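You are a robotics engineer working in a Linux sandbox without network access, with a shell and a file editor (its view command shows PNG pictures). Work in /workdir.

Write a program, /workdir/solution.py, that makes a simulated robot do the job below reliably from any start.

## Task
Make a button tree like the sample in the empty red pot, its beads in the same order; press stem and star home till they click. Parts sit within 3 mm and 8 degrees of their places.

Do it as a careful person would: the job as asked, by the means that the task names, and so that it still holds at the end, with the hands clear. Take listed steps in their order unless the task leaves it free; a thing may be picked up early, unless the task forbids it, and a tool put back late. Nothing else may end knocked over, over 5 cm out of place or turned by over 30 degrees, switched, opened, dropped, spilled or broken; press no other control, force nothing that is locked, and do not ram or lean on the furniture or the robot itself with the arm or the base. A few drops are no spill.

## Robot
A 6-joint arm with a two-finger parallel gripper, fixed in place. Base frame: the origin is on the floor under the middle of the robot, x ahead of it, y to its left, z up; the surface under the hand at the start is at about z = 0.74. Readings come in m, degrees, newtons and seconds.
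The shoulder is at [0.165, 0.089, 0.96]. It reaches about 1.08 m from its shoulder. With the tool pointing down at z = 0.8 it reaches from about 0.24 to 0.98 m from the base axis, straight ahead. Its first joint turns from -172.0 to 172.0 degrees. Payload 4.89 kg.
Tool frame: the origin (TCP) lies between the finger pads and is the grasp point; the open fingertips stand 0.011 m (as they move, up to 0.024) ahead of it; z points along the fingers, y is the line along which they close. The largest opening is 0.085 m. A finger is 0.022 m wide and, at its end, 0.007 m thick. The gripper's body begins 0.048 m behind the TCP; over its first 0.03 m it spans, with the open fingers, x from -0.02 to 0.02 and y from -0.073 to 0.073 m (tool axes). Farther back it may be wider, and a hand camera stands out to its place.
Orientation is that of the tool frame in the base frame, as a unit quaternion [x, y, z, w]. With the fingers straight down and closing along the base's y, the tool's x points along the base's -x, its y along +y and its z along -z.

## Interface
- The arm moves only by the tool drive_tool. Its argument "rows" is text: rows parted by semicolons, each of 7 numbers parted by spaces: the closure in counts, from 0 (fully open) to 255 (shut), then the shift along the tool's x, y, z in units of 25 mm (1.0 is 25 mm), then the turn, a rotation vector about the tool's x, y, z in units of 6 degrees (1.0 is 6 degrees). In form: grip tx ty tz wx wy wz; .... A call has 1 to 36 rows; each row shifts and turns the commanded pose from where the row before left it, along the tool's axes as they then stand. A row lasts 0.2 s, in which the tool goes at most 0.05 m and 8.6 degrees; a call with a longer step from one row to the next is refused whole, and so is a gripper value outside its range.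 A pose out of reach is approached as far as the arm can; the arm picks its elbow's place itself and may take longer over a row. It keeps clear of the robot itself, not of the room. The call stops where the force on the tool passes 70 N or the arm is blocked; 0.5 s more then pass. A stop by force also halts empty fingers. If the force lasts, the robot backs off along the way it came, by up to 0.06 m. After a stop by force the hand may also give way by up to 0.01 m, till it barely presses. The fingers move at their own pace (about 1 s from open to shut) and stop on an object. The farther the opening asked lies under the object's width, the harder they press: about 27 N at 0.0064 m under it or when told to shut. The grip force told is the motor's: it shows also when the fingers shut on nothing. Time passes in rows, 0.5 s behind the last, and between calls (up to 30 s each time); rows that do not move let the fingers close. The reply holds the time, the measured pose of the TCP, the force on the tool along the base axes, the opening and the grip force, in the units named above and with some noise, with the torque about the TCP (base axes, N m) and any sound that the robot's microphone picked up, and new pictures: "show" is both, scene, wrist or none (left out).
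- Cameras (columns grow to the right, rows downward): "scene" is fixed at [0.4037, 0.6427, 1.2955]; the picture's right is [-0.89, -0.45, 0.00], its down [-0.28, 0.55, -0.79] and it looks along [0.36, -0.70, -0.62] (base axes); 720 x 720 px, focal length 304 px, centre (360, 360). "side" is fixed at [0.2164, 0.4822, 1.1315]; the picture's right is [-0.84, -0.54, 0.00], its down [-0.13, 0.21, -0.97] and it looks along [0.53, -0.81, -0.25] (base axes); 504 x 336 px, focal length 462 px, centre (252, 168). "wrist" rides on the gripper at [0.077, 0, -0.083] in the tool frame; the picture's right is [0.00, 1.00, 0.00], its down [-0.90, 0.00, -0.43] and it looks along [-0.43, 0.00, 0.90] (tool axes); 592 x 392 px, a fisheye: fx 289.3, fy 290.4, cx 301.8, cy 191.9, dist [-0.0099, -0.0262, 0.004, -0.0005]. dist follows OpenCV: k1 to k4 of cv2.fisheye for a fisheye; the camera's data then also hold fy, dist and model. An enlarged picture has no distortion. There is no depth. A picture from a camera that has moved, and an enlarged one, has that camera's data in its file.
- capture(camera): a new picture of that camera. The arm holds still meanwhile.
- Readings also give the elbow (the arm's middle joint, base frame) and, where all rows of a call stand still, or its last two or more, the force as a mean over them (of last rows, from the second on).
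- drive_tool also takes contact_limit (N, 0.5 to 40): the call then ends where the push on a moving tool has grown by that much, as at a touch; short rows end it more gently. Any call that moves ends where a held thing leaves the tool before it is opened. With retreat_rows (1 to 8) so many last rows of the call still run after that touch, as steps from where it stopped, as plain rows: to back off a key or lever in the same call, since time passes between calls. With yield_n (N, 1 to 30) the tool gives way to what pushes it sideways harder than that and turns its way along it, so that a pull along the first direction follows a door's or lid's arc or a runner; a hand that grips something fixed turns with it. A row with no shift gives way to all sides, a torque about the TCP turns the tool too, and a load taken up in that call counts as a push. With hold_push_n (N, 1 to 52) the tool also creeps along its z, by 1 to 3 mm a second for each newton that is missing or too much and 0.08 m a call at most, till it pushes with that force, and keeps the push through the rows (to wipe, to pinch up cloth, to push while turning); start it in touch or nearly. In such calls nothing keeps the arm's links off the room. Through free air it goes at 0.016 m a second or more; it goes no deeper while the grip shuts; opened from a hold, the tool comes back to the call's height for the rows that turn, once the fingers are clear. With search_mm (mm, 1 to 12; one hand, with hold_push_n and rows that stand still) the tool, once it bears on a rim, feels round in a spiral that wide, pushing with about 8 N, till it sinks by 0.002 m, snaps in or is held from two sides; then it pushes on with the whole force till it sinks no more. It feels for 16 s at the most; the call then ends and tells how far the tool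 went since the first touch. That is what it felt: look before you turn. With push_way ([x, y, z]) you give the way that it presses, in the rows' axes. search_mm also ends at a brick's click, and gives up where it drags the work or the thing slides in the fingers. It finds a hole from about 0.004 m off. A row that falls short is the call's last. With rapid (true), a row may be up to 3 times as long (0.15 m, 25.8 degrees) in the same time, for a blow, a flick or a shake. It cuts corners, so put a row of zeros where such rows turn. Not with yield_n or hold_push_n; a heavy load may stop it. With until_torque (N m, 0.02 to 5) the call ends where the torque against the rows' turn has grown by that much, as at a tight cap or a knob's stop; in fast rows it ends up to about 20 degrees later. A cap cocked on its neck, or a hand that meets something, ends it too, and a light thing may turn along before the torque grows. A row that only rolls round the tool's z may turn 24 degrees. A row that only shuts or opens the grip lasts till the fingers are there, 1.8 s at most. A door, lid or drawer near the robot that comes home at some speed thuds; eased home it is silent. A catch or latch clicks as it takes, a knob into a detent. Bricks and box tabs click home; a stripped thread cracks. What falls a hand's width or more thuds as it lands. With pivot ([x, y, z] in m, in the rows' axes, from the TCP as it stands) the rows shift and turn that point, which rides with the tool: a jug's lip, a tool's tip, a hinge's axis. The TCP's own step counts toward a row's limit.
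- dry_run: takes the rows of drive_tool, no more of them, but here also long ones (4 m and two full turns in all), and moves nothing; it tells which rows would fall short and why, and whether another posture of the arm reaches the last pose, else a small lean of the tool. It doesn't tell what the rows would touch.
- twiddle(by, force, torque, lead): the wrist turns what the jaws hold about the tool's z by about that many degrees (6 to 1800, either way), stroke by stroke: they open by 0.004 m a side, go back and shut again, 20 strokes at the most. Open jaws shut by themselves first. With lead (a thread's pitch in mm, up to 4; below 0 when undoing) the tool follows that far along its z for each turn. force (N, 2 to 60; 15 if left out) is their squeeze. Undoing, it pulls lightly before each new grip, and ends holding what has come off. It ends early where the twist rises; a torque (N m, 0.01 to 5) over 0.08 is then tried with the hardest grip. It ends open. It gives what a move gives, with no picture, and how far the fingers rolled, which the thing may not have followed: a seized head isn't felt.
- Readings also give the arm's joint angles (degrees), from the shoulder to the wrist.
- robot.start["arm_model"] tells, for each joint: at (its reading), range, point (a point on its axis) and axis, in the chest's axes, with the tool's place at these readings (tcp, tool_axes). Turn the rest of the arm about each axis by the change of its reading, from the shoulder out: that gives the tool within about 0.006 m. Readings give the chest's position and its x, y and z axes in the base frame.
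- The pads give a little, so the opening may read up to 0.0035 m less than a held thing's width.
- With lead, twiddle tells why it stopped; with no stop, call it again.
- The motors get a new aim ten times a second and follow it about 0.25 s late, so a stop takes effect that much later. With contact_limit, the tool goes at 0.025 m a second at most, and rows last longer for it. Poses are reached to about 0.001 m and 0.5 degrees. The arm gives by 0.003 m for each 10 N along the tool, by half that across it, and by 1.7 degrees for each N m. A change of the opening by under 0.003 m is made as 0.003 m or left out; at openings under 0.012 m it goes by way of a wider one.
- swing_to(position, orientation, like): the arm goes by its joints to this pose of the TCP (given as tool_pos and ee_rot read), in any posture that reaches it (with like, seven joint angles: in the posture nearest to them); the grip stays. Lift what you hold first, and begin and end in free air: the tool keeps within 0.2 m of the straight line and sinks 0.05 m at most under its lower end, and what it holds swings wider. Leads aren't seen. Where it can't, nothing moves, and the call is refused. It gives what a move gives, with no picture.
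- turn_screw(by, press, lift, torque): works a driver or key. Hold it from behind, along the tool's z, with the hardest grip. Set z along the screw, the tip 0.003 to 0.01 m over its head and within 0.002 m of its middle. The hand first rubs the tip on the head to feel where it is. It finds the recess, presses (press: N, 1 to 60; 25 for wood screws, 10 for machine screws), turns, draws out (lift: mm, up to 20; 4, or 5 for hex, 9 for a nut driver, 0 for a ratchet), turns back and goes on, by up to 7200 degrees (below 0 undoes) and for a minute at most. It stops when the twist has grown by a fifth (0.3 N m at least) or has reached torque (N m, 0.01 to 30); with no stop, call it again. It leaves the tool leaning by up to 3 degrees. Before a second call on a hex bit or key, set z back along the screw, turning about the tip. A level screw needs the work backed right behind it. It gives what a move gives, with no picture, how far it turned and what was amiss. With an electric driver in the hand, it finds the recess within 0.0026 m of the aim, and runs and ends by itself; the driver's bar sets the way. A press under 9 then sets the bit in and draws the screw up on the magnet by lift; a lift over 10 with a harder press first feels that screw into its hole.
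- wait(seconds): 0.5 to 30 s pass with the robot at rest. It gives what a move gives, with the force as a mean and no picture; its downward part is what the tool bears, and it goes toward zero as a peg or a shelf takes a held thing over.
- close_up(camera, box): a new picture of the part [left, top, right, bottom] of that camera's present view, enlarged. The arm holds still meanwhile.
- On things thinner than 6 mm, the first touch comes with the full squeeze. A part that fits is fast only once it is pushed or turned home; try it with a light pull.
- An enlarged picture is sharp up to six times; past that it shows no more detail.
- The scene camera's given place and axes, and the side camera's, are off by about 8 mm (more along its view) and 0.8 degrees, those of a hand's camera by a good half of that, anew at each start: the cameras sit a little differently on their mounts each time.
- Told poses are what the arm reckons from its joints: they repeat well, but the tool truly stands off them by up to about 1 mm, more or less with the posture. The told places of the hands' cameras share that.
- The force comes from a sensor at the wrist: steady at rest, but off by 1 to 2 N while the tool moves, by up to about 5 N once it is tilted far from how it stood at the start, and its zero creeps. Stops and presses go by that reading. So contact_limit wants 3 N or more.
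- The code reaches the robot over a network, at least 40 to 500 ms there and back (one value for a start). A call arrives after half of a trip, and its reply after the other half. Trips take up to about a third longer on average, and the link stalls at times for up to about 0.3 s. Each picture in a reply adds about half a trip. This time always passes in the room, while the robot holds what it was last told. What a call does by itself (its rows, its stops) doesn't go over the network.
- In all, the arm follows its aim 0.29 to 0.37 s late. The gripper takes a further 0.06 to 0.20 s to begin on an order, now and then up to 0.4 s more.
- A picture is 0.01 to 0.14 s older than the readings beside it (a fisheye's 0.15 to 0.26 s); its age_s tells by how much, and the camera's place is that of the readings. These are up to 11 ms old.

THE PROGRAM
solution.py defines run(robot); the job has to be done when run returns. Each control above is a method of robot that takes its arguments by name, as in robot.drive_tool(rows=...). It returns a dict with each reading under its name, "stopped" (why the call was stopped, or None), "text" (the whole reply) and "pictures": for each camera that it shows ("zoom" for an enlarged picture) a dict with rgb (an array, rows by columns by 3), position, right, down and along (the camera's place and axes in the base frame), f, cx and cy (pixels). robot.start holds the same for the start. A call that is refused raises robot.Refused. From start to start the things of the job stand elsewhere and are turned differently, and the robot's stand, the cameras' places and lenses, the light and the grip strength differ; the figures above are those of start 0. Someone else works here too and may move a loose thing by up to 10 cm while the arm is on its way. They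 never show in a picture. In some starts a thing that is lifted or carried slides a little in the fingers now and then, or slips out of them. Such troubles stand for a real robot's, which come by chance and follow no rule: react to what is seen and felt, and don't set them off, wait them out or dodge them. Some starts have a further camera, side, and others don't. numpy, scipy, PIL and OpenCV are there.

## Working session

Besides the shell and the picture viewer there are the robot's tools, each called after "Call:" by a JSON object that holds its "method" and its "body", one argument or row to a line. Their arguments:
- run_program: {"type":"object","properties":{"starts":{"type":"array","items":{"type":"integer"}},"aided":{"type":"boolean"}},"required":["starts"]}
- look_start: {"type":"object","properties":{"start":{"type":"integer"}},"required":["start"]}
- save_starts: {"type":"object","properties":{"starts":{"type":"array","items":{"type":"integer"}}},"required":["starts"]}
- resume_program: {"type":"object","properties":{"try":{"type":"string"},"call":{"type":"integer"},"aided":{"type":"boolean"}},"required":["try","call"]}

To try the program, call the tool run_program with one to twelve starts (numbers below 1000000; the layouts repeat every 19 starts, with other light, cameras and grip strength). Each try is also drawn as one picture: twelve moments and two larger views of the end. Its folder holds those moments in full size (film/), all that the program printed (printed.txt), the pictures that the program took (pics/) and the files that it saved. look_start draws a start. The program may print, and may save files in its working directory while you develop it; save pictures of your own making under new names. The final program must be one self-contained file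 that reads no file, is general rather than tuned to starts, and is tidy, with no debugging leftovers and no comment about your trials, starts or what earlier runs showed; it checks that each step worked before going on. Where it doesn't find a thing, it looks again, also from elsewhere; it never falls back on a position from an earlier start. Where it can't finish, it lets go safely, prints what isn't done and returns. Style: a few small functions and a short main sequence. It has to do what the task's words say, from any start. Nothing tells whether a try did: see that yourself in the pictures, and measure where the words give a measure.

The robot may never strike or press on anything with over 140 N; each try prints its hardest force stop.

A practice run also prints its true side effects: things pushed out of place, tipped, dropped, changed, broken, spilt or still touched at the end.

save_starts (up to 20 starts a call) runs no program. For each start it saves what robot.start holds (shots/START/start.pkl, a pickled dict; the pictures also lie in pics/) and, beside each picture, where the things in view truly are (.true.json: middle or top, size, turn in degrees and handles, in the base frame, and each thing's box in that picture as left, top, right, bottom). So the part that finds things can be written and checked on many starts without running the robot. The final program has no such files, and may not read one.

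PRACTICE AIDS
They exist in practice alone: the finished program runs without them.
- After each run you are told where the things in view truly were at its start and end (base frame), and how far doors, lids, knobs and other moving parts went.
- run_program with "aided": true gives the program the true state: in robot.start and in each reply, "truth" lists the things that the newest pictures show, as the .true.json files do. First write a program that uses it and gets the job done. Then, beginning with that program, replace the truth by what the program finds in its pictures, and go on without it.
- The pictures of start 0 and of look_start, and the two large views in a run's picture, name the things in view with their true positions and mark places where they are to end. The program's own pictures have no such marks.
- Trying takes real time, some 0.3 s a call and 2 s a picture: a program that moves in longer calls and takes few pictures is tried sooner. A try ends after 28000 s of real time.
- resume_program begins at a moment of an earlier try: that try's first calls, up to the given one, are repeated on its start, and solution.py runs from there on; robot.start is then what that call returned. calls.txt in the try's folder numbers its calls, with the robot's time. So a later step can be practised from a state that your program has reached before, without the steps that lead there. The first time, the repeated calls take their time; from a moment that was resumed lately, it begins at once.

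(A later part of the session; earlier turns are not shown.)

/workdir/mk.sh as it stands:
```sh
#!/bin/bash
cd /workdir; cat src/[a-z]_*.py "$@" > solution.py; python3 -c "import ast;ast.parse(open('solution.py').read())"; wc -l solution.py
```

```bash
cd /workdir && cat src/d_shapes.py src/e_room.py
```

```text
# ---------------------------------------------------------------- shapes and their fit to a picture

class Shape:
    """A turned part, given by its (radius, height) outline in mm about its middle.

    `plate` adds a flat piece: its (x, height) outline and half its thickness along y.
    """

    def __init__(self, outline, plate=None, half_thick=0):
        self.outline, self.half_thick = np.array(outline, float) * MM, half_thick * MM
        self.plate = None if plate is None else np.array(plate) * MM
        self.radius, self.half = self.outline.max(0)
        way = unit(np.diff(self.outline, axis=0))
        creases = [self.ring(*corner) for corner, a, b in zip(self.outline[1:], way, way[1:])
                   if a @ b < 0.9 and corner[0] > 0]
        self.flank = np.array([[*spot, w[1], -w[0]] for a, b, w in zip(self.outline, self.outline[1:], way)
                               for spot in np.linspace(a, b, min(int(norm(b - a) / 4e-4), 120) + 3)[1:-1]
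                               if w[1] > 0.2])
        self.sections = [self.section(self.outline)]
        if plate is not None:
            creases += self.plate_edges()
            self.sections.append(self.section(self.plate))
            self.radius, self.half = self.plate.max(0)[0], -self.outline[0, 1]
        self.width = 2 * (self.half_thick or self.radius)  # where the fingers take it
        self.points, self.tangents = (np.vstack(column) for column in zip(*creases))

    @staticmethod
    def ring(radius, height):
        out = heading(np.linspace(0, 360, int(20 + radius / 2e-4), endpoint=False))
        return radius * out + height * UP, np.cross(UP, out)

    def plate_edges(self):
        corners, side = np.insert(self.plate, 1, 0, axis=1), np.array([0, self.half_thick, 0])
        lines = [(a + s, b + s) for a, b in zip(corners, np.roll(corners, 1, 0)) for s in (side, -side)]
        lines += [(a - side, a + side) for a in corners]
        return [(np.linspace(a, b, 18)[1:-1], np.tile(unit(b - a), (16, 1))) for a, b in lines]

    @staticmethod
    def section(outline):
        cells = np.zeros((2001, 1001), np.uint8)
        cv2.fillPoly(cells, [np.round(outline / 1e-4 + [500, 1000]).astype(np.int32)], 1)
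        return cv2.erode(cells, np.ones((5, 5), np.uint8)) > 0

    def contains(self, points):
        row = np.clip(points[..., 2] / 1e-4 + 1000.5, 0, 2000).astype(int)
        across = np.maximum(norm(points[..., :2]), 4e-4), points[..., 0]
        inside = [cells[row, np.clip(a / 1e-4 + 500.5, 0, 1000).astype(int)] for cells, a in zip(self.sections, across)]
        return inside[0] | inside[-1] & (abs(points[..., 1]) < self.half_thick - 2e-4)

    def hides(self, points, eye):
        return self.contains(points[:, None] + unit(eye - points)[:, None] * np.geomspace(4e-4, 0.09, 60)[:, None]).any(1)

    def edges(self, eye):
        """Points and tangents of the creases and contours that show from the eye."""
        radius, height, out, up = self.flank.T
        cosine = (radius - up * (eye[2] - height) / out) / (norm(eye[:2]) + 1e-9)
        radius, height, out, up = self.flank[abs(cosine) < 1].T[..., None]
        points, tangents = [self.points], [self.tangents]
        for side in (-1, 1):
            way = heading(yaw_of(eye) + side * np.degrees(np.arccos(cosine[abs(cosine) < 1])))
            points.append(way * radius + UP * height)
            tangents.append(unit(np.cross(way * out + UP * up, eye - points[-1])))
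        points, tangents = np.vstack(points), np.vstack(tangents)
        seen = ~self.hides(points, eye)
        return points[seen], tangents[seen]


def slides(*ways):
    return [[*way, 0, 0, 0] for way in ways]


def turns(*axes, arm=(0, 0, 0)):
    """Turns about a pivot from which `arm` leads to the shape's middle."""
    return [[*np.cross(axis, arm), *axis] for axis in axes]


def fit(picture, shape, place, axes, freedom, keep=None):
    """Lays the shape's edges on the picture's: returns its place, its axes and the share that matches.

    `freedom` lists the ways it may be off (`slides` and `turns`), each as long as is likely.
    `keep` tells which points (base frame) to use.
    """
    freedom, random, edges = np.array(freedom, float), np.random.default_rng(0), picture.edges()
    best, spread = np.zeros(len(freedom)), np.eye(len(freedom))

    def moved(amounts):
        change = amounts @ freedom
        return place + change[..., :3], rotation(change[..., 3:]) @ axes

    for blur, count, rounds in ((7, 1500, 2), (3.5, 400, 3), (1.8, 250, 3), (1.2, 150, 3)):
        field = cv2.GaussianBlur(edges, (0, 0), blur) * blur * 2.5
        middle, frame = moved(best)
        points, tangents = shape.edges((picture.eye - middle) @ frame)
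        world = middle + points @ frame.T
        used = np.flatnonzero(picture.shows(world) & (keep(world) if keep else True))
        if len(used) < 30:
            return place, axes, 0.0
        used = random.permutation(used)[:500]
        du, dv = unit(picture.project(world[used] + 1e-4 * tangents[used] @ frame.T) - picture.project(world[used])).T
        doubled = np.stack([dv ** 2 - du ** 2, -2 * du * dv], -1)
        for _ in range(rounds):
            tries = np.vstack([best, random.multivariate_normal(best, spread, count)])
            middles, frames = moved(tries)
            uv = picture.project(middles[:, None] + points[used] @ frames.transpose(0, 2, 1))
            match = (pixels(field, uv) * doubled).sum(-1).mean(-1)
            elite = np.argsort(0.004 * (tries ** 2).sum(1) - match)[:max(12, count // 40)]
            best, scatter = tries[elite[0]], tries[elite] - tries[elite[0]]
            spread = 1.5 * scatter.T @ scatter / len(elite) + 1e-6 * np.eye(len(best))
    return *moved(best), match[elite[0]]


def bored(half, outside):
    """The shape of a part with the kit's chamfered hole."""
    hole = [(4.4, 0.8 - half), (5.2, -half)]
    return Shape(hole + outside + [(r, -z) for r, z in hole[::-1]] + hole)


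def mirrored(upper):
    return [(r, -z) for r, z in upper[::-1]] + upper


def button(width):
    r = width / 2
    return bored(4.5, mirrored([(r, 3.3), (r - 1.2, 4.5)]) + [(r - 2.85, 4.5), (r - 2.85, 1.5), (6.8, 1.5), (6.8, 4.5)])


BUTTONS = [button(width) for width in (58, 50, 43, 36, 29)]
BEAD = bored(8, [(np.sqrt(101 - 0.86 * z * z), z) for z in np.linspace(-8, 8, 61)])
REEL = bored(13, mirrored([(14.4, 6.6), (13.6, 9.1), (15, 10), (15, 12), (14, 13)]))
STEM = Shape([(0, -93), (3, -93), (4, -91.5), (4, 81.2), (3, 83.2), (3, 91.1), (2, 93), (0, 93)])
POT = Shape([(0, -23), (35.7, -23), (41.9, 15), (44.4, 15), (44.4, 22.1), (43.5, 23), (40.7, 23), (40.7, 22.9),
             (5.2, 22.9), (4.2, 21.9), (4.2, -1), (0, -1)])
STAR = Shape([(0, -20.2), (7.3, -20.2), (7.3, -17.5), (5.7, -12.6), (5.3, -7.6), (0, -7.6)],
             [(r * np.sin(k * np.pi / 5), 0.5 + r * np.cos(k * np.pi / 5)) for k, r in enumerate([19.4, 9.2] * 5)], 4.7)


# ---------------------------------------------------------------- the room and ways through it

CELL = 0.0025
CORNER = np.array([0.1, -0.9, TABLE])
GROUND = CORNER + CELL * np.insert(np.dstack(np.indices((480, 600))), 2, 0, axis=2)
SHOULDER = np.array([0.06, 0.0, 0.96])  # on the first joint's axis
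UPPER_ARM, FOREARM = 0.425, 0.392
TALLEST = 0.26  # what stands on the table is lower than the hand is at the start
BLOCKED = 1e4  # the cost of a pose that touches something or is out of reach


@dataclass(eq=False)
class Thing:
    name: str
    shape: Shape
    place: np.ndarray
    axes: np.ndarray
    colour: np.ndarray = None

    def spine(self, spacing=0.02):
        """Points along its axis."""
        reach = max(self.shape.half - self.shape.radius, 0)
        return self.place + np.linspace(-reach, reach, int(2 * reach / spacing) + 2)[:, None] * self.axes[:, 2]


def is_green(tint):
    return (tint[..., 1] > 0.43) & (tint[..., 1] > 1.3 * tint[..., 2])


def is_red(tint):
    return (tint[..., 1] < 0.295) & (tint[..., 0] > 0.39) & (tint[..., 1] < 1.2 * tint[..., 2])


def is_pale(tint):
    return norm(tint - 1 / 3) < 0.09


def is_wood(tint):
    return (tint[..., 0] > 0.38) & (tint[..., 0] < 0.55) & (tint[..., 2] < 0.29) & (tint[..., 1] > 0.28)


def is_gold(tint):
    return (tint[..., 2] < 0.17) & (tint[..., 1] > 0.28) & (tint[..., 0] > 0.45)


def arm_posture(tcp, axes):
    """Ball centres along wrist and forearm, and by how many degrees the joints keep off their ends."""
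    x, y, z = np.moveaxis(axes, -1, 0)
    wrist = tcp - 0.242 * z
    swing = yaw_of(wrist - SHOULDER) - np.degrees(np.arcsin(np.minimum(0.134 / apart(wrist, SHOULDER), 1)))
    out, left = heading(swing), heading(swing + 90)
    link = unit(np.cross(z, left))
    end = wrist - 0.1 * link - 0.127 * left
    ahead, rise = ((end - SHOULDER) * out).sum(-1), end[..., 2] - SHOULDER[2]
    cosine = (ahead ** 2 + rise ** 2 - UPPER_ARM ** 2 - FOREARM ** 2) / (2 * UPPER_ARM * FOREARM)
    bend = np.arccos(np.clip(cosine, -1, 1))
    lean = np.arctan2(ahead, rise) - np.arctan2(FOREARM * np.sin(bend), UPPER_ARM + FOREARM * np.cos(bend))
    elbow = SHOULDER + UPPER_ARM * (out * np.sin(lean)[..., None] + UP * np.cos(lean)[..., None])
    pitch = np.degrees(lean + bend + np.arctan2(link[..., 2], (link * out).sum(-1)))
    roll = np.degrees(np.arctan2((link * y).sum(-1), -(link * x).sum(-1)))
    spare = np.min([np.degrees(bend) - 14, 150 - np.degrees(bend), 215 - pitch, pitch - 20, 168 - abs(roll),
                    60 - np.degrees(np.arcsin(abs((z * left).sum(-1))))], 0)
    balls = [wrist, wrist - 0.1 * link, end + 0.06 * left, end - 0.025 * left, *np.linspace(end, elbow, 5)[1:]]
    return np.stack(balls, -2), spare


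ARM_RADII = [0.062, 0.062, 0.045, 0.052, 0.045, 0.045, 0.05, 0.065]


def hand_balls(gap):
    """Balls (x, y, z, radius) in the tool frame that cover the fingers, the gripper and the camera."""
    tip, pad = finger_reach(gap), gap / 2
    finger = [(0.006, pad + 0.004, tip - 0.005, 0.006), (-0.006, pad + 0.004, tip - 0.005, 0.006),
              (0, pad + 0.005, tip - 0.02, 0.012), (0, pad + 0.013, tip - 0.043, 0.017),
              (0, 0.04 + 0.4 * pad, -0.058, 0.02)]
    body = [(0, 0, z, 0.043) for z in (-0.09, -0.12, -0.15, -0.19)]
    fittings = [(0.083, 0, -0.096, 0.023), (0.055, 0, -0.115, 0.015), (-0.043, 0, -0.11, 0.028)]
    return np.array(finger + [(x, -y, z, r) for x, y, z, r in finger] + body + fittings)


class Room:
    """The table's free top, the walls round it and what stands on it."""

    def __init__(self, first):
        ahead = GROUND[120:280, 280:440]
        self.table_colour = np.median(pixels(first.rgb, first.project(ahead))[first.shows(ahead)], 0)
        self.things = []
        self.carve([first])
        covered = GROUND[self.taken]
        self.middle = np.percentile(covered[self.share(is_green, covered + 0.009 * UP) > 0.5], [10, 90], 0).mean(0)

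    def tint(self, rgb):
        """A colour's shares of red, green and blue, with the light's own cast taken out."""
        relative = (rgb + 4.0) / (self.table_colour + 4)
        return relative / relative.sum(-1, keepdims=True)

    def bare_table(self, picture):
        rgb = cv2.GaussianBlur(picture.rgb.astype(np.float32), (0, 0), 0.8)
        off = self.tint(rgb) - 1 / 3
        alike = (norm(off) < 0.035) & (off[..., 1] > -0.009)
        light = rgb[..., 1] / np.median(rgb[..., 1][alike])
        alike &= (light > 0.25) & (light < 1.2 * ndimage.grey_opening(light, 15)) & (light < 1.5) & (rgb.max(-1) < 225)
        weight, green = (ndimage.gaussian_filter(v, 15) for v in (alike * 1.0, alike * off[..., 1]))
        bare = ndimage.binary_opening(alike & (off[..., 1] > green / (weight + 1e-6) - 0.0045))
        patches = ndimage.label(bare)[0]
        return (bare & (np.bincount(patches.ravel())[patches] > 300)).astype(np.float32)

    def carve(self, pictures):
        """Space is free wherever some picture shows bare table through it."""
        self.views = [(picture, self.bare_table(picture)) for picture in pictures]
        labels = ndimage.label(self.is_free(GROUND + 0.006 * UP))[0]
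        top = labels == np.argmax(np.bincount(labels[labels > 0]))
        rows, columns = top[top.sum(1) > 40], top.T[top.sum(0) > 40]
        near, right = (np.percentile(lines.argmax(1), 20) for lines in (columns, rows))
        far, left = (lines.shape[1] - np.percentile(lines[:, ::-1].argmax(1), 20) for lines in (columns, rows))
        low, high = CORNER[:2] + CELL * np.array([[near, right], [far, left]])
        within = ((GROUND[..., :2] > low + 0.005) & (GROUND[..., :2] < high - 0.008)).all(-1)
        self.low, self.high = low - 0.007, high + 0.004  # the blurred border does not count as bare
        self.taken = ndimage.binary_opening(within & (labels == 0), iterations=2)
        self.lids, self.field = [], None
        for thing in list(self.things):
            self.note(thing)

    def note(self, thing):
        """Takes a measured thing in place of its rough outline; of the star's holder, the foot stays."""
        self.things = [other for other in self.things if other is not thing] + [thing]
        self.lids += [(spot, thing.shape.radius + 0.02, 0) for spot in thing.spine() if thing.shape is not STEM]
        if thing.shape is STAR:
            self.lids[-2:] = [(thing.place, 0.1, thing.place[2] - STAR.half - TABLE)]
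        self.field = None

    def share(self, test, points):
        """In what share of the views the colour at each point passes the test."""
        shown = np.array([picture.shows(points) for picture, _ in self.views])
        passed = [test(self.tint(pixels(picture.rgb, picture.project(points)))) for picture, _ in self.views]
        return (shown & passed).sum(0) / (shown.sum(0) + 0.5)

    def is_free(self, points):
        return np.max([pixels(bare, picture.project(points)) for picture, bare in self.views], 0) > 0.5

    def blobs(self):
        """(place, radius) of the widest discs that fit into whatever covers the table."""
        room = ndimage.gaussian_filter(ndimage.distance_transform_edt(self.taken), 1) * CELL
        peaks = (room == ndimage.maximum_filter(room, 9)) & (room > 0.003) & (room < 0.055)
        return list(zip(GROUND[peaks], room[peaks] + 0.001))

    def distance_field(self):
        """Distances to whatever covers the table and is not a known thing, in cells of 5 x 5 x 10 mm."""
        ground, column = GROUND[::2, ::2], self.taken[::2, ::2].copy()
        lid = np.full(column.shape, TALLEST)
        for place, radius, height in self.lids:
            lid[(apart(ground, place) < radius) & (lid > height)] = height
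        solid = np.zeros(column.shape + (40,), bool)
        for level in range(40):
            column &= 0.01 * level < lid
            solid[..., level] = column
            column[column] = ~self.is_free(ground[column] + 0.01 * (level + 0.5) * UP)
        return ndimage.distance_transform_edt(~solid, sampling=(2 * CELL, 2 * CELL, 0.01))

    def clearance(self, points, ignore):
        """Distance from each point to the nearest wall or thing."""
        if self.field is None:
            self.field = self.distance_field()
        cells = (points - CORNER) / [2 * CELL, 2 * CELL, 0.01]
        room = ndimage.map_coordinates(self.field, np.moveaxis(cells, -1, 0), order=1, mode="nearest")
        x, y, z = np.moveaxis(points, -1, 0)
        room = np.min([room, self.high[0] - x, self.high[1] - y, y - self.low[1]], 0)
        for thing in self.things:
            if thing not in ignore:
                upright = abs(thing.axes[2, 2]) > 0.9
                top = thing.place[2] + (thing.shape.half if upright else thing.shape.radius)
                for cx, cy, _ in [thing.place] if upright else thing.spine():
                    beside = np.maximum(np.hypot(x - cx, y - cy) - thing.shape.radius, 0)
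                    room = np.minimum(room, np.hypot(beside, np.maximum(z - top, 0)))
        return room

    def risk(self, poses, gap, load=None, ignore=(), margin=0.025):
        """A cost for each pose that grows as hand, load or arm near anything, or a joint nears its end."""
        balls = hand_balls(gap)
        if load:
            balls = np.vstack([balls, np.insert(load.spine(), 3, min(load.shape.radius, 0.02), axis=1)])
        tcp, axes = poses[..., :3], tool_axes(poses)
        arm, spare = arm_posture(tcp, axes)
        centres = np.concatenate([tcp[..., None, :] + balls[:, :3] @ np.swapaxes(axes, -1, -2), arm], -2)
        radii = np.r_[balls[:, 3], ARM_RADII]
        over_table = centres[..., 2] - TABLE + margin * (np.arange(len(radii)) < 10)
        room = np.minimum(self.clearance(centres, [load, *ignore]), over_table) - radii
        soft = 4 * (np.maximum(1 - room / margin, 0) ** 3).sum(-1) + np.maximum(1 - spare / 10, 0) ** 2
        return soft + BLOCKED * ((room.min(-1) < 0) | (spare < 0))

    def way(self, start, goal, gap, load):
        """The corners of a clear path: up, across (by a detour if need be) and down."""
        random, options = np.random.default_rng(0), []
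        floor = min(start[2], goal[2])
        for trial in range(400):
            level = floor + (0.03 * trial if trial < 14 else random.uniform(0, 0.35))
            first, last = (shifted(pose, UP * max(level - pose[2], 0)) for pose in (start, goal))
            corners = [first, last, goal]
            if trial >= 14:
                corners.insert(1, (first + last) / 2 + random.normal(0, [0.12, 0.12, 0.04, 25, 15]))
                first[2], last[2] = (random.uniform(pose[2], max(level, pose[2])) for pose in (start, goal))
            poses = np.vstack([between(a, b, 0.012, 3) for a, b in zip([start, *corners], corners)])
            risks = self.risk(poses, gap, load, margin=0.04)
            options.append((risks.sum() + 0.5 * len(poses), np.sum(risks >= BLOCKED), corners))
            _, blocked, corners = min(options, key=lambda option: option[0])
            if not blocked and trial in (13, 100, 399):
                return corners
        raise Failed("there is no clear way for the arm")
```

```bash
cd /workdir && cat src/f_find.py
```

```text
# ---------------------------------------------------------------- finding things

UPRIGHT = np.eye(3)
GOOD, SURE = 0.3, 0.5  # shares of matching edges: for a thing that is expected, and to tell what it is
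OVERVIEW = np.array([0.5, 0.0, 1.18, 0.0, 15.0])
YAWS, TILTS = (a.ravel() for a in np.meshgrid(np.arange(-170, 171, 10.0), np.arange(-40, 61, 5.0)))
RING = heading(np.arange(0, 360, 30.0))
COLUMN = np.linspace(0, 1, 10)[:, None] * UP

# What the tall things look like from afar: colours, and where they are from the thing's foot.
RED_RIM = is_red, 0.0425 * RING + 0.046 * UP
EMPTY_POT_MARKS = RED_RIM, (is_pale, 0.02 * RING + 0.046 * UP)
SAMPLE_MARKS = RED_RIM, (is_green, 0.075 * UP + 0.1 * COLUMN)
STEM_MARKS = (is_wood, 0.11 * UP + 0.075 * COLUMN),
STAR_MARKS = (is_gold, 0.035 * UP + 0.025 * COLUMN),


def level(size):
    return slides((size, 0, 0), (0, size, 0))


def go(hand, room, goal):
    """Travels round whatever is in the way."""
    arrived = hand.follow(*room.way(hand.pose, goal, hand.gap, hand.load))
    check_hold(hand)
    if not arrived or norm(hand.pose[:3] - goal[:3]) > 0.005:
        raise Failed(f"the arm was held up ({hand.stopped})")


def check_hold(hand):
    if hand.load and hand.gap < hand.load.shape.width - 0.0045:
        name, hand.load = hand.load.name, None
        raise Failed(f"the {name} slipped out")


def cheapest(options, costs, what):
    if costs.min() >= BLOCKED:
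        raise Failed(f"the arm has no room to {what}")
    return options[np.argmin(costs)]


def face(hand, room, point, distance, yaw=0.0, tilt=0.0, side=15.0):
    """Brings the camera to that distance from the point, as nearly as it can with this yaw and tilt."""
    sight = np.array([-np.sin(np.radians(side)), 0, np.cos(np.radians(side))])
    poses = posed(point, CAMERA + distance * sight, YAWS, TILTS)
    lines = point - (tool_axes(poses) @ sight)[:, None] * np.linspace(0.08, distance, 20)[:, None]
    costs = room.risk(poses, hand.gap, hand.load, margin=0.04) + 20 * (room.clearance(lines, ()).min(1) < 0.008)
    go(hand, room, cheapest(poses, costs + ((YAWS - yaw) / 40) ** 2 + ((TILTS - tilt) / 8) ** 2, "look"))


def survey(hand, room, turn=0.0):
    """Maps the table anew from five places."""
    go(hand, room, OVERVIEW)
    pictures = [hand.look()]
    for way in heading(turn + np.array([140.0, 220, 320, 40])):
        face(hand, room, room.middle + 0.18 * way, 0.48, yaw=-turn, tilt=-10)
        pictures.append(hand.look())
    room.carve(pictures)


def likeliest(room, marks, others=()):
    """The three spots on the table that best show the marks."""
    spots = GROUND[room.taken]
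    scores = np.prod([room.share(test, spots[:, None] + offsets).mean(1) for test, offsets in marks], 0)
    taken = [other.place for other in others]
    for _ in range(3):
        for place in taken:
            scores[apart(spots, place) < 0.06] = 0
        if scores.max() > 0.08:
            taken = [spots[scores > 0.93 * scores.max()]]
            taken = [taken[0][apart(taken[0], spots[np.argmax(scores)]) < 0.03].mean(0)]
            yield taken[0]


def search(hand, room, what, finder):
    """Runs the finder on the map, and on new maps from other sides till it has a result."""
    for turn in (None, 35.0, -35.0):
        if turn:
            survey(hand, room, turn)
        found = finder()
        if found:
            return found
    raise Failed(f"{what} cannot be found")


def find_pot(hand, room, name, marks, others=()):
    for spot in likeliest(room, marks, others):
        place = spot + POT.half * UP
        face(hand, room, place, 0.42, tilt=10)
        place, _, match = fit(hand.close_up(place, 0.085), POT, place, UPRIGHT, level(0.012) + slides(UP * 0.002))
        if match > GOOD:
            return Thing(name, POT, at_height(place, TABLE + POT.half), UPRIGHT)


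def calibrate(hand, room, pot):
    """Finds how the camera sits on the hand from views of the pot, and with that the pot's place."""
    pictures, sightings = [], []
    for yaw, tilt, distance, side in ((0, 0, 0.33, 25), (0, 25, 0.22, 25), (-70, -20, 0.27, 8), (-130, 15, 0.22, 10),
                                      (0, -25, 0.17, 25), (70, 10, 0.2, 20), (130, -20, 0.3, 30)):
        face(hand, room, pot.place, distance, yaw, tilt, side)
        picture = hand.close_up(pot.place, 0.07)
        place, _, match = fit(picture, POT, pot.place, UPRIGHT, slides(*UPRIGHT * 0.007))
        if match > 1.3 * GOOD:
            pictures.append(picture)
            sightings.append((place - picture.eye) @ picture.axes)

    def misfit(guess):
        for picture in pictures:
            picture.place(guess[:6])
        seen = np.array([(guess[6:] - picture.eye) @ picture.axes for picture in pictures]).reshape(-1, 3)
        off = (seen - np.reshape(sightings, (-1, 3))) / [0.3 * MM, 0.3 * MM, 0.5 * MM]
        return np.r_[off.ravel(), guess[:3] / (5 * MM), guess[3:6] / 0.01, (guess[8] - TABLE - POT.half) / MM]

    result = least_squares(misfit, np.r_[hand.camera_error, pot.place])
    if len(pictures) < 6 or abs(result.fun[:-7]).max() > 4:
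        raise Failed("the views of the pot do not agree")
    hand.camera_error, pot.place = result.x[:6], at_height(result.x[6:], TABLE + POT.half)
    for picture, _ in room.views:
        picture.place(hand.camera_error)
    room.carve([picture for picture, _ in room.views])


def bead_colour(room, picture, middle, heights):
    """The colour of a bead's near side at these heights above its middle."""
    ways = heading(yaw_of(picture.eye - middle) + np.linspace(-40, 40, 9))
    points = np.vstack([middle + np.sqrt(0.01 ** 2 - z ** 2) * ways + z * UP for z in heights])
    return room.tint(np.median(pixels(picture.rgb, picture.project(points)), 0))


def measure(hand, thing, freedom):
    """Looks closely where the thing should be and corrects its place; False if it is not there."""
    head = thing.place + (STEM.half - 0.012 if thing.shape is STEM else 0) * thing.axes[:, 2]
    reach = thing.shape.radius + 0.016
    place, axes, match = fit(hand.close_up(head, reach), thing.shape, thing.place, thing.axes, freedom,
                             keep=lambda points: norm(points - head) < reach)
    if match > GOOD:
        thing.place, thing.axes = place, axes
    return match > GOOD


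def identify(hand, room, spot, radius, wanted):
    """The part that stands at the spot, if it is of a wanted shape."""
    shapes = [shape for shape in (REEL, BEAD, *BUTTONS) if -0.008 < shape.radius - radius < 0.01]
    if any(shape in wanted for shape in shapes):
        face(hand, room, spot, 0.33, tilt=5)
        picture = hand.close_up(spot + 0.008 * UP, radius + 0.025)
        fits = [(*fit(picture, shape, spot + shape.half * UP, UPRIGHT, level(0.005)), shape) for shape in shapes]
        place, axes, match, shape = max(fits, key=lambda result: result[2])
        if match > SURE and shape in wanted:
            name = "bead" if shape is BEAD else "reel" if shape is REEL else "button"
            return Thing(name, shape, place, axes, bead_colour(room, picture, place, (0.002, 0.004, 0.006)))


def gather(hand, room, wanted, near):
    """Finds loose parts of the wanted shapes, trying the nearest spots first."""
    wanted, found = list(wanted), []

    def finder():
        for spot, radius in sorted(room.blobs(), key=lambda blob: apart(blob[0], near)):
            known = any(apart(spot, thing.place) < thing.shape.radius + 0.005 for thing in room.things)
            thing = not known and apart(spot, near) < 0.55 and identify(hand, room, spot, radius, wanted)
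            if thing:
                room.note(thing)
                wanted.remove(thing.shape)
                found.append(thing)
        return not wanted

    search(hand, room, "a part", finder)
    return found


def find_stem(hand, room, others=()):
    for spot in likeliest(room, STEM_MARKS, others):
        stem = Thing("stem", STEM, spot + (0.006 + STEM.half) * UP, UPRIGHT)
        face(hand, room, stem.place + STEM.half * UP, 0.3, tilt=20)
        if measure(hand, stem, level(0.006)):
            return stem


def find_star(hand, room):
    for spot in likeliest(room, STAR_MARKS):
        place = spot + (0.026 + STAR.half) * UP
        face(hand, room, place, 0.33, tilt=15)
        picture, freedom = hand.close_up(place, 0.04), level(0.004) + turns(UP * 0.2)
        fits = [fit(picture, STAR, place, rotation(UP * turn), freedom) for turn in np.arange(6) * np.pi / 6]
        place, axes, match = max(fits, key=lambda result: result[2])
        if match > GOOD:
            return Thing("star", STAR, place, axes)


LAYERS = [REEL] + [shape for disc in BUTTONS for shape in (disc, BEAD)]
SEATS = TABLE + 2 * POT.half + np.cumsum([2 * shape.half for shape in LAYERS]) - [shape.half for shape in LAYERS]


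def read_tree(hand, room, pot, yaw):
    """Looks at a whole tree from the side: its beads' colours from the bottom up, if all buttons sit right."""
    middle = at_height(pot.place, SEATS[4])
    face(hand, room, middle, 0.3, yaw, tilt=55)
    picture, colours = hand.close_up(middle, 0.11), []
    for shape, seat in zip(LAYERS[1::2], SEATS[1::2]):
        place, _, match = fit(picture, shape, at_height(middle, seat), UPRIGHT, level(0.002) + slides(UP * 0.002),
                              keep=lambda points: apart(points, middle) > shape.radius - 0.004)
        if match < GOOD or abs(place[2] - seat) > 0.003:
            return None
        colours.append(bead_colour(room, picture, place + (shape.half + BEAD.half) * UP, (-0.004, -0.003, -0.002)))
    return colours


def in_sample_order(hand, room, sample, beads):
    for yaw in yaw_of(sample.place - SHOULDER) + np.array([0, -30, 30]):
        colours = read_tree(hand, room, sample, yaw)
        if colours:
            unlike = norm(np.array(colours)[:, None] - [bead.colour for bead in beads])
            return [beads[k] for k in linear_sum_assignment(unlike ** 2)[1]]
    raise Failed("the sample cannot be read")
```

```bash
cd /workdir && cat src/g_build.py hooks.py
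```

```text
# ---------------------------------------------------------------- picking up

FINGER = 0.011  # half a finger's width
PALM = 0.042  # how far behind the TCP the stem's tip may come
TIP = TABLE + 0.208  # the height of the stem's tip when it is home
LOWEST_TOUCH = {STEM: 0.15, STAR: 0.017, REEL: 0.012}  # above the foot; flat parts are held just over the table


def find_again(hand, room, thing):
    """Searches the table for a thing that is not where it was."""
    room.things = [other for other in room.things if other is not thing]
    survey(hand, room)
    if thing.shape is STEM:
        found = search(hand, room, "the stem", lambda: find_stem(hand, room))
    elif thing.shape is STAR:
        found = search(hand, room, "the star", lambda: find_star(hand, room))
    else:
        found, = gather(hand, room, [thing.shape], thing.place)
        room.things.remove(found)
    thing.place, thing.axes = found.place, found.axes
    room.note(thing)


def grasps(thing, yaws, tilts):
    """Poses whose lower fingertip corner comes just past the thing's axis."""
    shape, tilt = thing.shape, np.radians(tilts)
    inset = np.clip(0.3 * shape.half / (abs(np.tan(tilt)) + 1e-9), 0.003, FINGER)
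    offset = np.stack([np.copysign(FINGER - inset * np.cos(tilt), tilt), 0 * tilt,
                       finger_reach(shape.width) + inset * abs(np.sin(tilt))], -1)
    return posed(thing.place + (LOWEST_TOUCH.get(shape, 0.0015) - shape.half) * UP, offset, yaws, tilts)


def plan_grasp(hand, room, thing, rise, target):
    """The most upright grasp that has room both here and over the target."""
    yaws = YAWS
    if thing.shape is STAR:
        yaws = (yaw_of(thing.axes[:, 0]) + 180 * (YAWS > 0) + 180) % 360 - 180
    poses = grasps(thing, yaws, TILTS)
    costs = sum(room.risk(shifted(poses, UP * up), hand.gap, ignore=[thing]) for up in (0, rise / 2, rise))
    above = Thing(thing.name, thing.shape, target + (thing.shape.half + 0.015) * UP, UPRIGHT)
    later = room.risk(grasps(above, YAWS, TILTS), thing.shape.width, ignore=[thing])
    costs += [later[TILTS == tilt].min() for tilt in TILTS]
    costs += (TILTS / 8) ** 2 * np.where(TILTS < 0, 3, 1) + (yaws / 90) ** 2
    return cheapest(poses, costs, f"take the {thing.name}")


def pick(hand, room, thing, target):
    shape = thing.shape
    opening = shape.width + (0.025 if shape is STEM else 0.016)
    rise = UP * (2 * shape.half - LOWEST_TOUCH.get(shape, 0) + 0.02)
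    hand.jaws(opening)
    for _ in range(4):
        grasp, planned = plan_grasp(hand, room, thing, rise[2], target), thing.place
        go(hand, room, shifted(grasp, rise))
        if not measure(hand, thing, level(0.004) + turns(UP * 0.03)):
            find_again(hand, room, thing)
        elif apart(planned, thing.place) < 0.005:
            break
    else:
        raise Failed(f"the {thing.name} does not stay put")
    grasp = shifted(grasp, thing.place - planned)
    hand.follow(shifted(grasp, rise * 0.8))
    if hand.follow(grasp, stride=0.004, contact_limit=4):
        hand.jaws(max(shape.width - 0.012, 0))
    if abs(hand.gap - shape.width) > 0.004:
        hand.jaws(opening)
        hand.shift(rise)
        raise Failed(f"the fingers missed the {thing.name}")
    hand.load = Thing(thing.name, shape, (thing.place - hand.pose[:3]) @ hand.axes * [1, 0, 1], hand.axes.T @ thing.axes)
    hand.picked_at = hand.pose
    room.things.remove(thing)
    hand.shift(0.035 * UP, stride=0.007)
    check_hold(hand)


def measure_load(hand):
    """Corrects how the held thing sits between the fingers."""
    load, (x, y, z) = hand.load, hand.axes.T
    place = hand.pose[:3] + hand.axes @ load.place
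    arm = place - hand.pose[:3] if load.shape is STEM else np.zeros(3)
    freedom = slides(x * 0.002, y * 0.0005, z * 0.003) + turns(y * 0.04, x * 0.005, arm=arm)
    picture = hand.close_up(place, max(load.shape.radius, 0.7 * load.shape.half) + 0.012)
    place, axes, match = fit(picture, load.shape, place, hand.axes @ load.axes, freedom)
    if match > GOOD:
        load.place, load.axes = (place - hand.pose[:3]) @ hand.axes, hand.axes.T @ axes
    return match > GOOD


# ---------------------------------------------------------------- putting on the tree

def holding_at(hand, point, yaw):
    """The pose that holds the load upright with its foot at the point."""
    axis = hand.load.axes[:, 2]
    tilt = np.degrees(np.arctan2(-axis[0], -axis[2]))
    return posed(point, hand.load.place - hand.load.shape.half * axis, yaw, tilt)


def foot_of_load(hand):
    return hand.pose[:3] + hand.axes @ (hand.load.place - hand.load.shape.half * hand.load.axes[:, 2])


def top_of(tree):
    """Where the next piece goes on: the pot's hole, and then the stem's tip."""
    return tree[:2][-1].place + tree[:2][-1].shape.half * UP


def lower(hand, foot, stride, force=4):
    """Feels its way till the load's foot is at that point, or something bears it."""
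    arrived = hand.follow(holding_at(hand, foot, hand.pose[3]), stride=stride, contact_limit=force)
    check_hold(hand)
    return arrived


def hover(hand, room, tree):
    """Carries the load to just over the tree's top, and far enough beyond for the camera to see that."""
    yaws, beyond = np.unique(YAWS), 0.0 if hand.load.shape is STEM else hand.load.shape.radius + 0.012
    poses = holding_at(hand, top_of(tree) + 0.018 * UP + beyond * heading(yaws), yaws)
    costs = room.risk(poses, hand.gap, hand.load, tree) + (yaws / 60) ** 2
    for depth in (0, 0.025 if hand.load.shape in (STEM, STAR) else 0.06):
        costs += room.risk(holding_at(hand, top_of(tree) - depth * UP, yaws), hand.gap, ignore=tree)
    go(hand, room, cheapest(poses, costs, f"put the {hand.load.name} on"))


def find_tree_again(hand, room, tree):
    others = [thing for thing in room.things if thing.shape is POT and thing is not tree[0]]
    room.things = [thing for thing in room.things if thing not in tree]
    survey(hand, room)
    pot = search(hand, room, "the pot", lambda: find_pot(hand, room, "pot", EMPTY_POT_MARKS, others))
    for thing in tree:
        thing.place = at_height(pot.place, thing.place[2])
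        room.note(thing)


def start_on(hand, room, tree):
    """Lines the load up with the tree's top and lowers it the first few millimetres."""
    for _ in range(5):
        hover(hand, room, tree)
        if not measure(hand, tree[:2][-1], level(0.003)):
            find_tree_again(hand, room, tree)
        elif measure_load(hand):
            top, yaw = top_of(tree), hand.pose[3]
            hand.follow(holding_at(hand, top + 0.012 * UP, yaw), holding_at(hand, top + 0.004 * UP, yaw), stride=0.012)
            lower(hand, top - 0.005 * UP, 0.001)
            if foot_of_load(hand)[2] < top[2] - 0.003:
                return
            hand.shift(0.015 * UP, stride=0.005)
    raise Failed(f"the {hand.load.name} does not go on")


def release(hand, room, tree, thing, height):
    """Lets go of the thing, which is to rest at that height, and rises clear of the tree."""
    hand.load = None
    hand.jaws(thing.shape.width + 0.016)
    thing.place, thing.axes = at_height(tree[0].place, height), UPRIGHT
    hand.shift(UP * (max(TIP, height + thing.shape.half) + 0.05 - hand.pose[2]), stride=0.015)


def press_home(hand, room, tree, thing, foot, force):
    """Presses the held stem or star straight down till it clicks, with its foot at that height."""
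    start_on(hand, room, tree)
    clicks, home = hand.clicks, at_height(tree[0].place if thing.shape is STAR else foot_of_load(hand), foot)
    lower(hand, home + 0.005 * UP, 0.002)
    for limit in (force, force + 6):
        if hand.clicks == clicks:
            lower(hand, home - 0.009 * UP, 0.001, limit)
            hand.shift(UP * 0.0003 * max(hand.force[2] - 1, 0), stride=0.002)
    release(hand, room, tree, thing, foot + thing.shape.half)
    if hand.clicks == clicks:
        press_from_top(hand, thing)
    if hand.clicks == clicks:
        raise Failed(f"the {thing.name} did not click")


def press_from_top(hand, thing):
    """Presses on the thing's top with the shut fingertips."""
    hand.jaws(0)
    top = thing.place + thing.shape.half * UP
    touch = posed(top, [0, 0, finger_reach(0)], *hand.pose[3:])
    hand.follow(shifted(touch, 0.015 * UP))
    hand.follow(shifted(touch, -0.012 * UP), stride=0.001, contact_limit=25)
    hand.follow(shifted(touch, 0.025 * UP), stride=0.01)


def thread(hand, room, tree, thing):
    """Slides the held part down the stem as far as the palm allows and lets it settle."""
    start_on(hand, room, tree)
    shape, seat = thing.shape, SEATS[len(tree) - 2]
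    deepest = TIP - (PALM + hand.load.place[2]) / max(np.cos(np.radians(hand.pose[4])), 0.1)
    lower(hand, at_height(tree[0].place, max(deepest, seat + 0.001) - shape.half), 0.003)
    release(hand, room, tree, thing, seat)
    if not measure(hand, thing, level(0.001) + slides(UP * 0.002)) or abs(thing.place[2] - seat) > 0.005:
        raise Failed(f"the {thing.name} is not down on the tree")


def add(hand, room, tree, thing):
    """Fetches the thing and puts it on the tree, starting over if it gets away."""
    for attempt in range(5):
        try:
            if not hand.load:
                pick(hand, room, thing, top_of(tree))
            if thing.shape is STEM:
                press_home(hand, room, tree, thing, TIP - 2 * STEM.half, 11)
            elif thing.shape is STAR:
                press_home(hand, room, tree, thing, TIP - 0.0102, 18)
            else:
                thread(hand, room, tree, thing)
            tree.append(thing)
            return room.note(thing)
        except Failed as trouble:
            if attempt == 4:
                raise
            print(f"Trying again: {trouble}.")
            if not hand.load and thing not in room.things:
                find_again(hand, room, thing)


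# ---------------------------------------------------------------- the job

SAMPLE_TREE = Shape([(0, -100), (30, -100), (30, 100), (0, 100)])  # the room that it takes


def take_stock(hand, room):
    """Finds the pot and returns it with its pieces in the order in which they go on."""
    survey(hand, room)
    sample = search(hand, room, "the sample", lambda: find_pot(hand, room, "sample", SAMPLE_MARKS))
    room.note(sample)
    room.note(Thing("sample tree", SAMPLE_TREE, sample.place + 0.12 * UP, UPRIGHT))
    stem = search(hand, room, "the stem", lambda: find_stem(hand, room))
    room.note(stem)
    pot = search(hand, room, "the pot", lambda: find_pot(hand, room, "pot", EMPTY_POT_MARKS, [sample]))
    room.note(pot)
    calibrate(hand, room, pot)
    star = search(hand, room, "the star", lambda: find_star(hand, room))
    room.note(star)
    parts = gather(hand, room, LAYERS, room.middle)
    beads = iter(in_sample_order(hand, room, sample, [part for part in parts if part.shape is BEAD]))
    by_shape = {part.shape: part for part in parts}
    return pot, [stem] + [next(beads) if shape is BEAD else by_shape[shape] for shape in LAYERS] + [star]


def check_tree(hand, room, tree):
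    beads = np.array([thing.colour for thing in tree if thing.shape is BEAD])
    for yaw in yaw_of(tree[0].place - SHOULDER) + np.array([0, -40, 40]):
        colours = read_tree(hand, room, tree[0], yaw)
        if colours and (norm(np.array(colours)[:, None] - beads).argmin(1) == np.arange(len(beads))).all():
            return
    raise Failed("the finished tree does not look like the sample")


def run(robot):
    hand = Hand(robot)
    hand.follow(shifted(hand.pose, UP * (OVERVIEW[2] - hand.pose[2])), OVERVIEW)
    room = Room(hand.look())
    pot, pieces = take_stock(hand, room)
    tree = [pot]
    for piece in pieces:
        add(hand, room, tree, piece)
    check_tree(hand, room, tree)
    go(hand, room, OVERVIEW)
    print("The tree is done.")

# ======== development hooks
import pickle, time, traceback, os
np.set_printoptions(precision=4,suppress=True,linewidth=170)
_S=dict(t=0,truth={},n=0,hand=None)
def LOG(*a):
    with open('log.txt','a') as f: f.write('%6.1f '%_S['t']+' '.join(str(x) for x in a)+'\n')
def _name(sh):
    for k,v in globals().items():
        if v is sh: return k
    return 'B%d'%round(sh.radius*2000) if sh in BUTTONS else '?'
_TN={'POT':'pot','STEM':'tree stem','STAR':'tree star','BEAD':'barrel bead','REEL':'trunk reel'}
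_read=Hand.read
def read(self,r):
    _read(self,r); _S['t']=r['time_s']; _S['hand']=self
    if r['stopped'] or r.get('heard'): LOG('  stop:',r['stopped'],'heard',r.get('heard'),'F',self.force,'pose',self.pose,'gap',self.gap)
Hand.read=read
class _Spy:
    def __init__(s,r): s.r=r; s.start=r.start; s.Refused=r.Refused
    def __getattr__(s,k):
        def f(**kw):
            out=getattr(s.r,k)(**kw); _S['calls']=_S.get('calls',0)+1
            if out.get('truth'): _S['truth']=out['truth']
            return out
        return f
_fit=fit
def fit(picture,shape,place,axes,freedom,keep=None):
    p,R,m=_fit(picture,shape,place,axes,freedom,keep); _S['n']+=1; nm=_name(shape); tr=''
    c=[t for t in _S['truth'] if _TN.get(nm,'tree button') in t['name']]
    if c:
        t=min(c,key=lambda t:norm(p-t['centre'])); tr='ERR %s tilt %s'%(((p-t['centre'])*1e3).round(1),t['tilt'])
    LOG('  fit#%d %s m=%.2f at %s moved %s ax %s'%(_S['n'],nm,m,p,((p-place)*1e3).round(1),np.degrees(R[:2,2]).round(1)),tr)
    im=picture.rgb[:,:,::-1].copy(); pts,_=shape.edges((picture.eye-p)@R); P=p+pts@R.T
    P=P[picture.shows(P)&(keep(P) if keep else True)]
    for u,v in picture.project(P): cv2.circle(im,(int(u*16),int(v*16)),10,(255,255,0),-1,cv2.LINE_AA,4)
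    cv2.putText(im,'#%d %s %.2f'%(_S['n'],nm,m),(5,25),0,0.8,(0,0,255),2)
    cv2.imwrite('fit%03d.jpg'%_S['n'],im,[1,80])
    _S.setdefault('fits',[]).append(dict(n=_S['n'],shape=nm,place=place,axes=axes,freedom=freedom,out=(p,R,m),tcp=picture.tcp,tool=picture.tool,gap=picture.gap,err=_S['hand'].camera_error,call=_S['calls'],data={k:v for k,v in picture.data.items() if k!='rgb'}))
    return p,R,m
def _wrap(name):
    f=globals()[name]
    def g(*a,**k):
        LOG(name,*[(x.name,x.place) if isinstance(x,Thing) else x for x in a if not isinstance(x,(Hand,Room,Picture,tuple,list,Shape,set)) and not callable(x) and np.size(x)<8],'call',_S.get('calls'))
        try: out=f(*a,**k)
        except Failed as e: LOG('!!!',name,'Failed:',e); raise
        if name in('read_tree',): LOG('   ->',None if out is None else np.round(out,2).tolist())
        if name=='identify' and out: LOG('   ->',out.name,out.colour.round(2))
        if name=='calibrate': LOG('   ->',a[0].camera_error*1e3,a[2].place)
        if name=='survey': LOG('   ->',a[1].low,a[1].high,a[1].middle); _S['room']=a[1]
        return out
    globals()[name]=g
for _n in 'go survey calibrate identify read_tree pick plant_stem thread crown find_again check_tree lower press_home press_from_top set_down straighten'.split():
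    if _n in globals(): _wrap(_n)
_run=run
def run(robot):
    t=time.process_time()
    try: _run(_Spy(robot))
    except Exception: LOG(traceback.format_exc()); raise
    finally:
        LOG('END cpu',round(time.process_time()-t),'calls',_S.get('calls')); pickle.dump(_S.get('fits'),open('fits.pkl','wb'))
```

```bash
cd /workdir && sed -i "s/for _n in 'go survey calibrate identify read_tree pick plant_stem thread crown find_again check_tree lower press_home press_from_top set_down straighten'/for _n in 'go survey calibrate identify read_tree pick add start_on release hover thread find_again find_tree_again check_tree lower press_home press_from_top set_down straighten'/" hooks.py && ./mk.sh hooks.py
```

```text
1098 solution.py
```

Call:
{"method": "run_program", "body": {
  "starts": [0],
  "aided": true
}}

```text
start 0: the program crashed; ended at 541 s after 219 calls; force stops 0; side effects: none; picture: runs/010_start0/film.png
truly, at the start (base frame, m): empty tree pot middle [0.458, -0.27, 0.763], turned -95.0 degrees; trunk reel middle [0.918, -0.099, 0.753], turned 71.0 degrees; largest tree button middle [0.811, -0.508, 0.745], turned -101.0 degrees; barrel bead middle [0.763, -0.288, 0.748], turned -88.0 degrees; large tree button middle [0.565, -0.267, 0.745], turned 176.0 degrees; barrel bead middle [0.855, -0.1, 0.748], turned 87.0 degrees; medium tree button middle [0.799, -0.412, 0.745], turned -127.0 degrees; barrel bead middle [0.8, -0.225, 0.748], turned 86.0 degrees; small tree button middle [0.593, -0.438, 0.744], turned -26.0 degrees; barrel bead middle [0.678, -0.302, 0.748], turned 147.0 degrees; smallest tree button middle [0.871, -0.379, 0.744], turned -79.0 degrees; barrel bead middle [0.908, -0.168, 0.748], turned 126.0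 degrees; tree stem middle [0.721, -0.377, 0.839], turned -54.0 degrees; tree star middle [0.678, -0.408, 0.786], turned -54.0 degrees; stem holder middle [0.699, -0.392, 0.757], turned -54.0 degrees
truly, at the end (base frame, m): empty tree pot middle [0.458, -0.27, 0.763], turned -95.0 degrees; trunk reel middle [0.459, -0.271, 0.799], turned 75.0 degrees; largest tree button middle [0.459, -0.271, 0.816], turned -37.0 degrees; barrel bead middle [0.459, -0.27, 0.829], turned -69.0 degrees; large tree button middle [0.459, -0.27, 0.841], turned -155.0 degrees; barrel bead middle [0.459, -0.271, 0.854], turned 83.0 degrees; medium tree button middle [0.525, -0.316, 0.745], turned -123.0 degrees; barrel bead middle [0.8, -0.225, 0.748], turned 86.0 degrees; small tree button middle [0.593, -0.438, 0.744], turned -26.0 degrees; barrel bead middle [0.678, -0.302, 0.748], turned 147.0 degrees; smallest tree button middle [0.871, -0.379, 0.744], turned -79.0 degrees; barrel bead middle [0.908, -0.168, 0.748], turned 126.0 degrees; tree stem middle [0.459, -0.27, 0.855], turned -52.0 degrees; tree star middle [0.678, -0.408, 0.786], turned -54.0 degrees; stem holder middle [0.699, -0.392, 0.757], turned -54.0 degrees; large turntable middle [0.66, 0.018, 0.757], turned -65.0 degrees
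Trying again: the button slipped out.
Trying again: the button slipped out.
Trying again: there is no clear way for the arm.
Trying again: there is no clear way for the arm.
Trying again: there is no clear way for the arm.
Traceback (most recent call last):
  File "solution.py", line 1095, in run
    try: _run(_Spy(robot))
         ~~~~^^^^^^^^^^^^^
  File "solution.py", line 1035, in run
    add(hand, room, tree, piece)
    ~~~^^^^^^^^^^^^^^^^^^^^^^^^^
  File "solution.py", line 1082, in g
    try: out=f(*a,**k)
             ~^^^^^^^^
  File "solution.py", line 978, in add
    pick(hand, room, thing, top_of(tree))
    ~~~~^^^^^^^^^^^^^^^^^^^^^^^^^^^^^^^^^
  File "solution.py", line 1082, in g
    try: out=f(*a,**k)
             ~^^^^^^^^
  File "solution.py", line 832, in pick
    go(hand, room, shifted(grasp, rise))
    ~~^^^^^^^^^^^^^^^^^^^^^^^^^^^^^^^^^^
  File "solution.py", line 1082, in g
    try: out=f(*a,**k)
             ~^^^^^^^^
  File "solution.py", line 585, in go
    arrived = hand.follow(*room.way(hand.pose, goal, hand.gap, hand.load))
                           ~~~~~~~~^^^^^^^^^^^^^^^^^^^^^^^^^^^^^^^^^^^^^^
  File "solution.py", line 559, in way
    raise Failed("there is no clear way for the arm")
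<run_path>.Failed: there is no clear way for the arm
```

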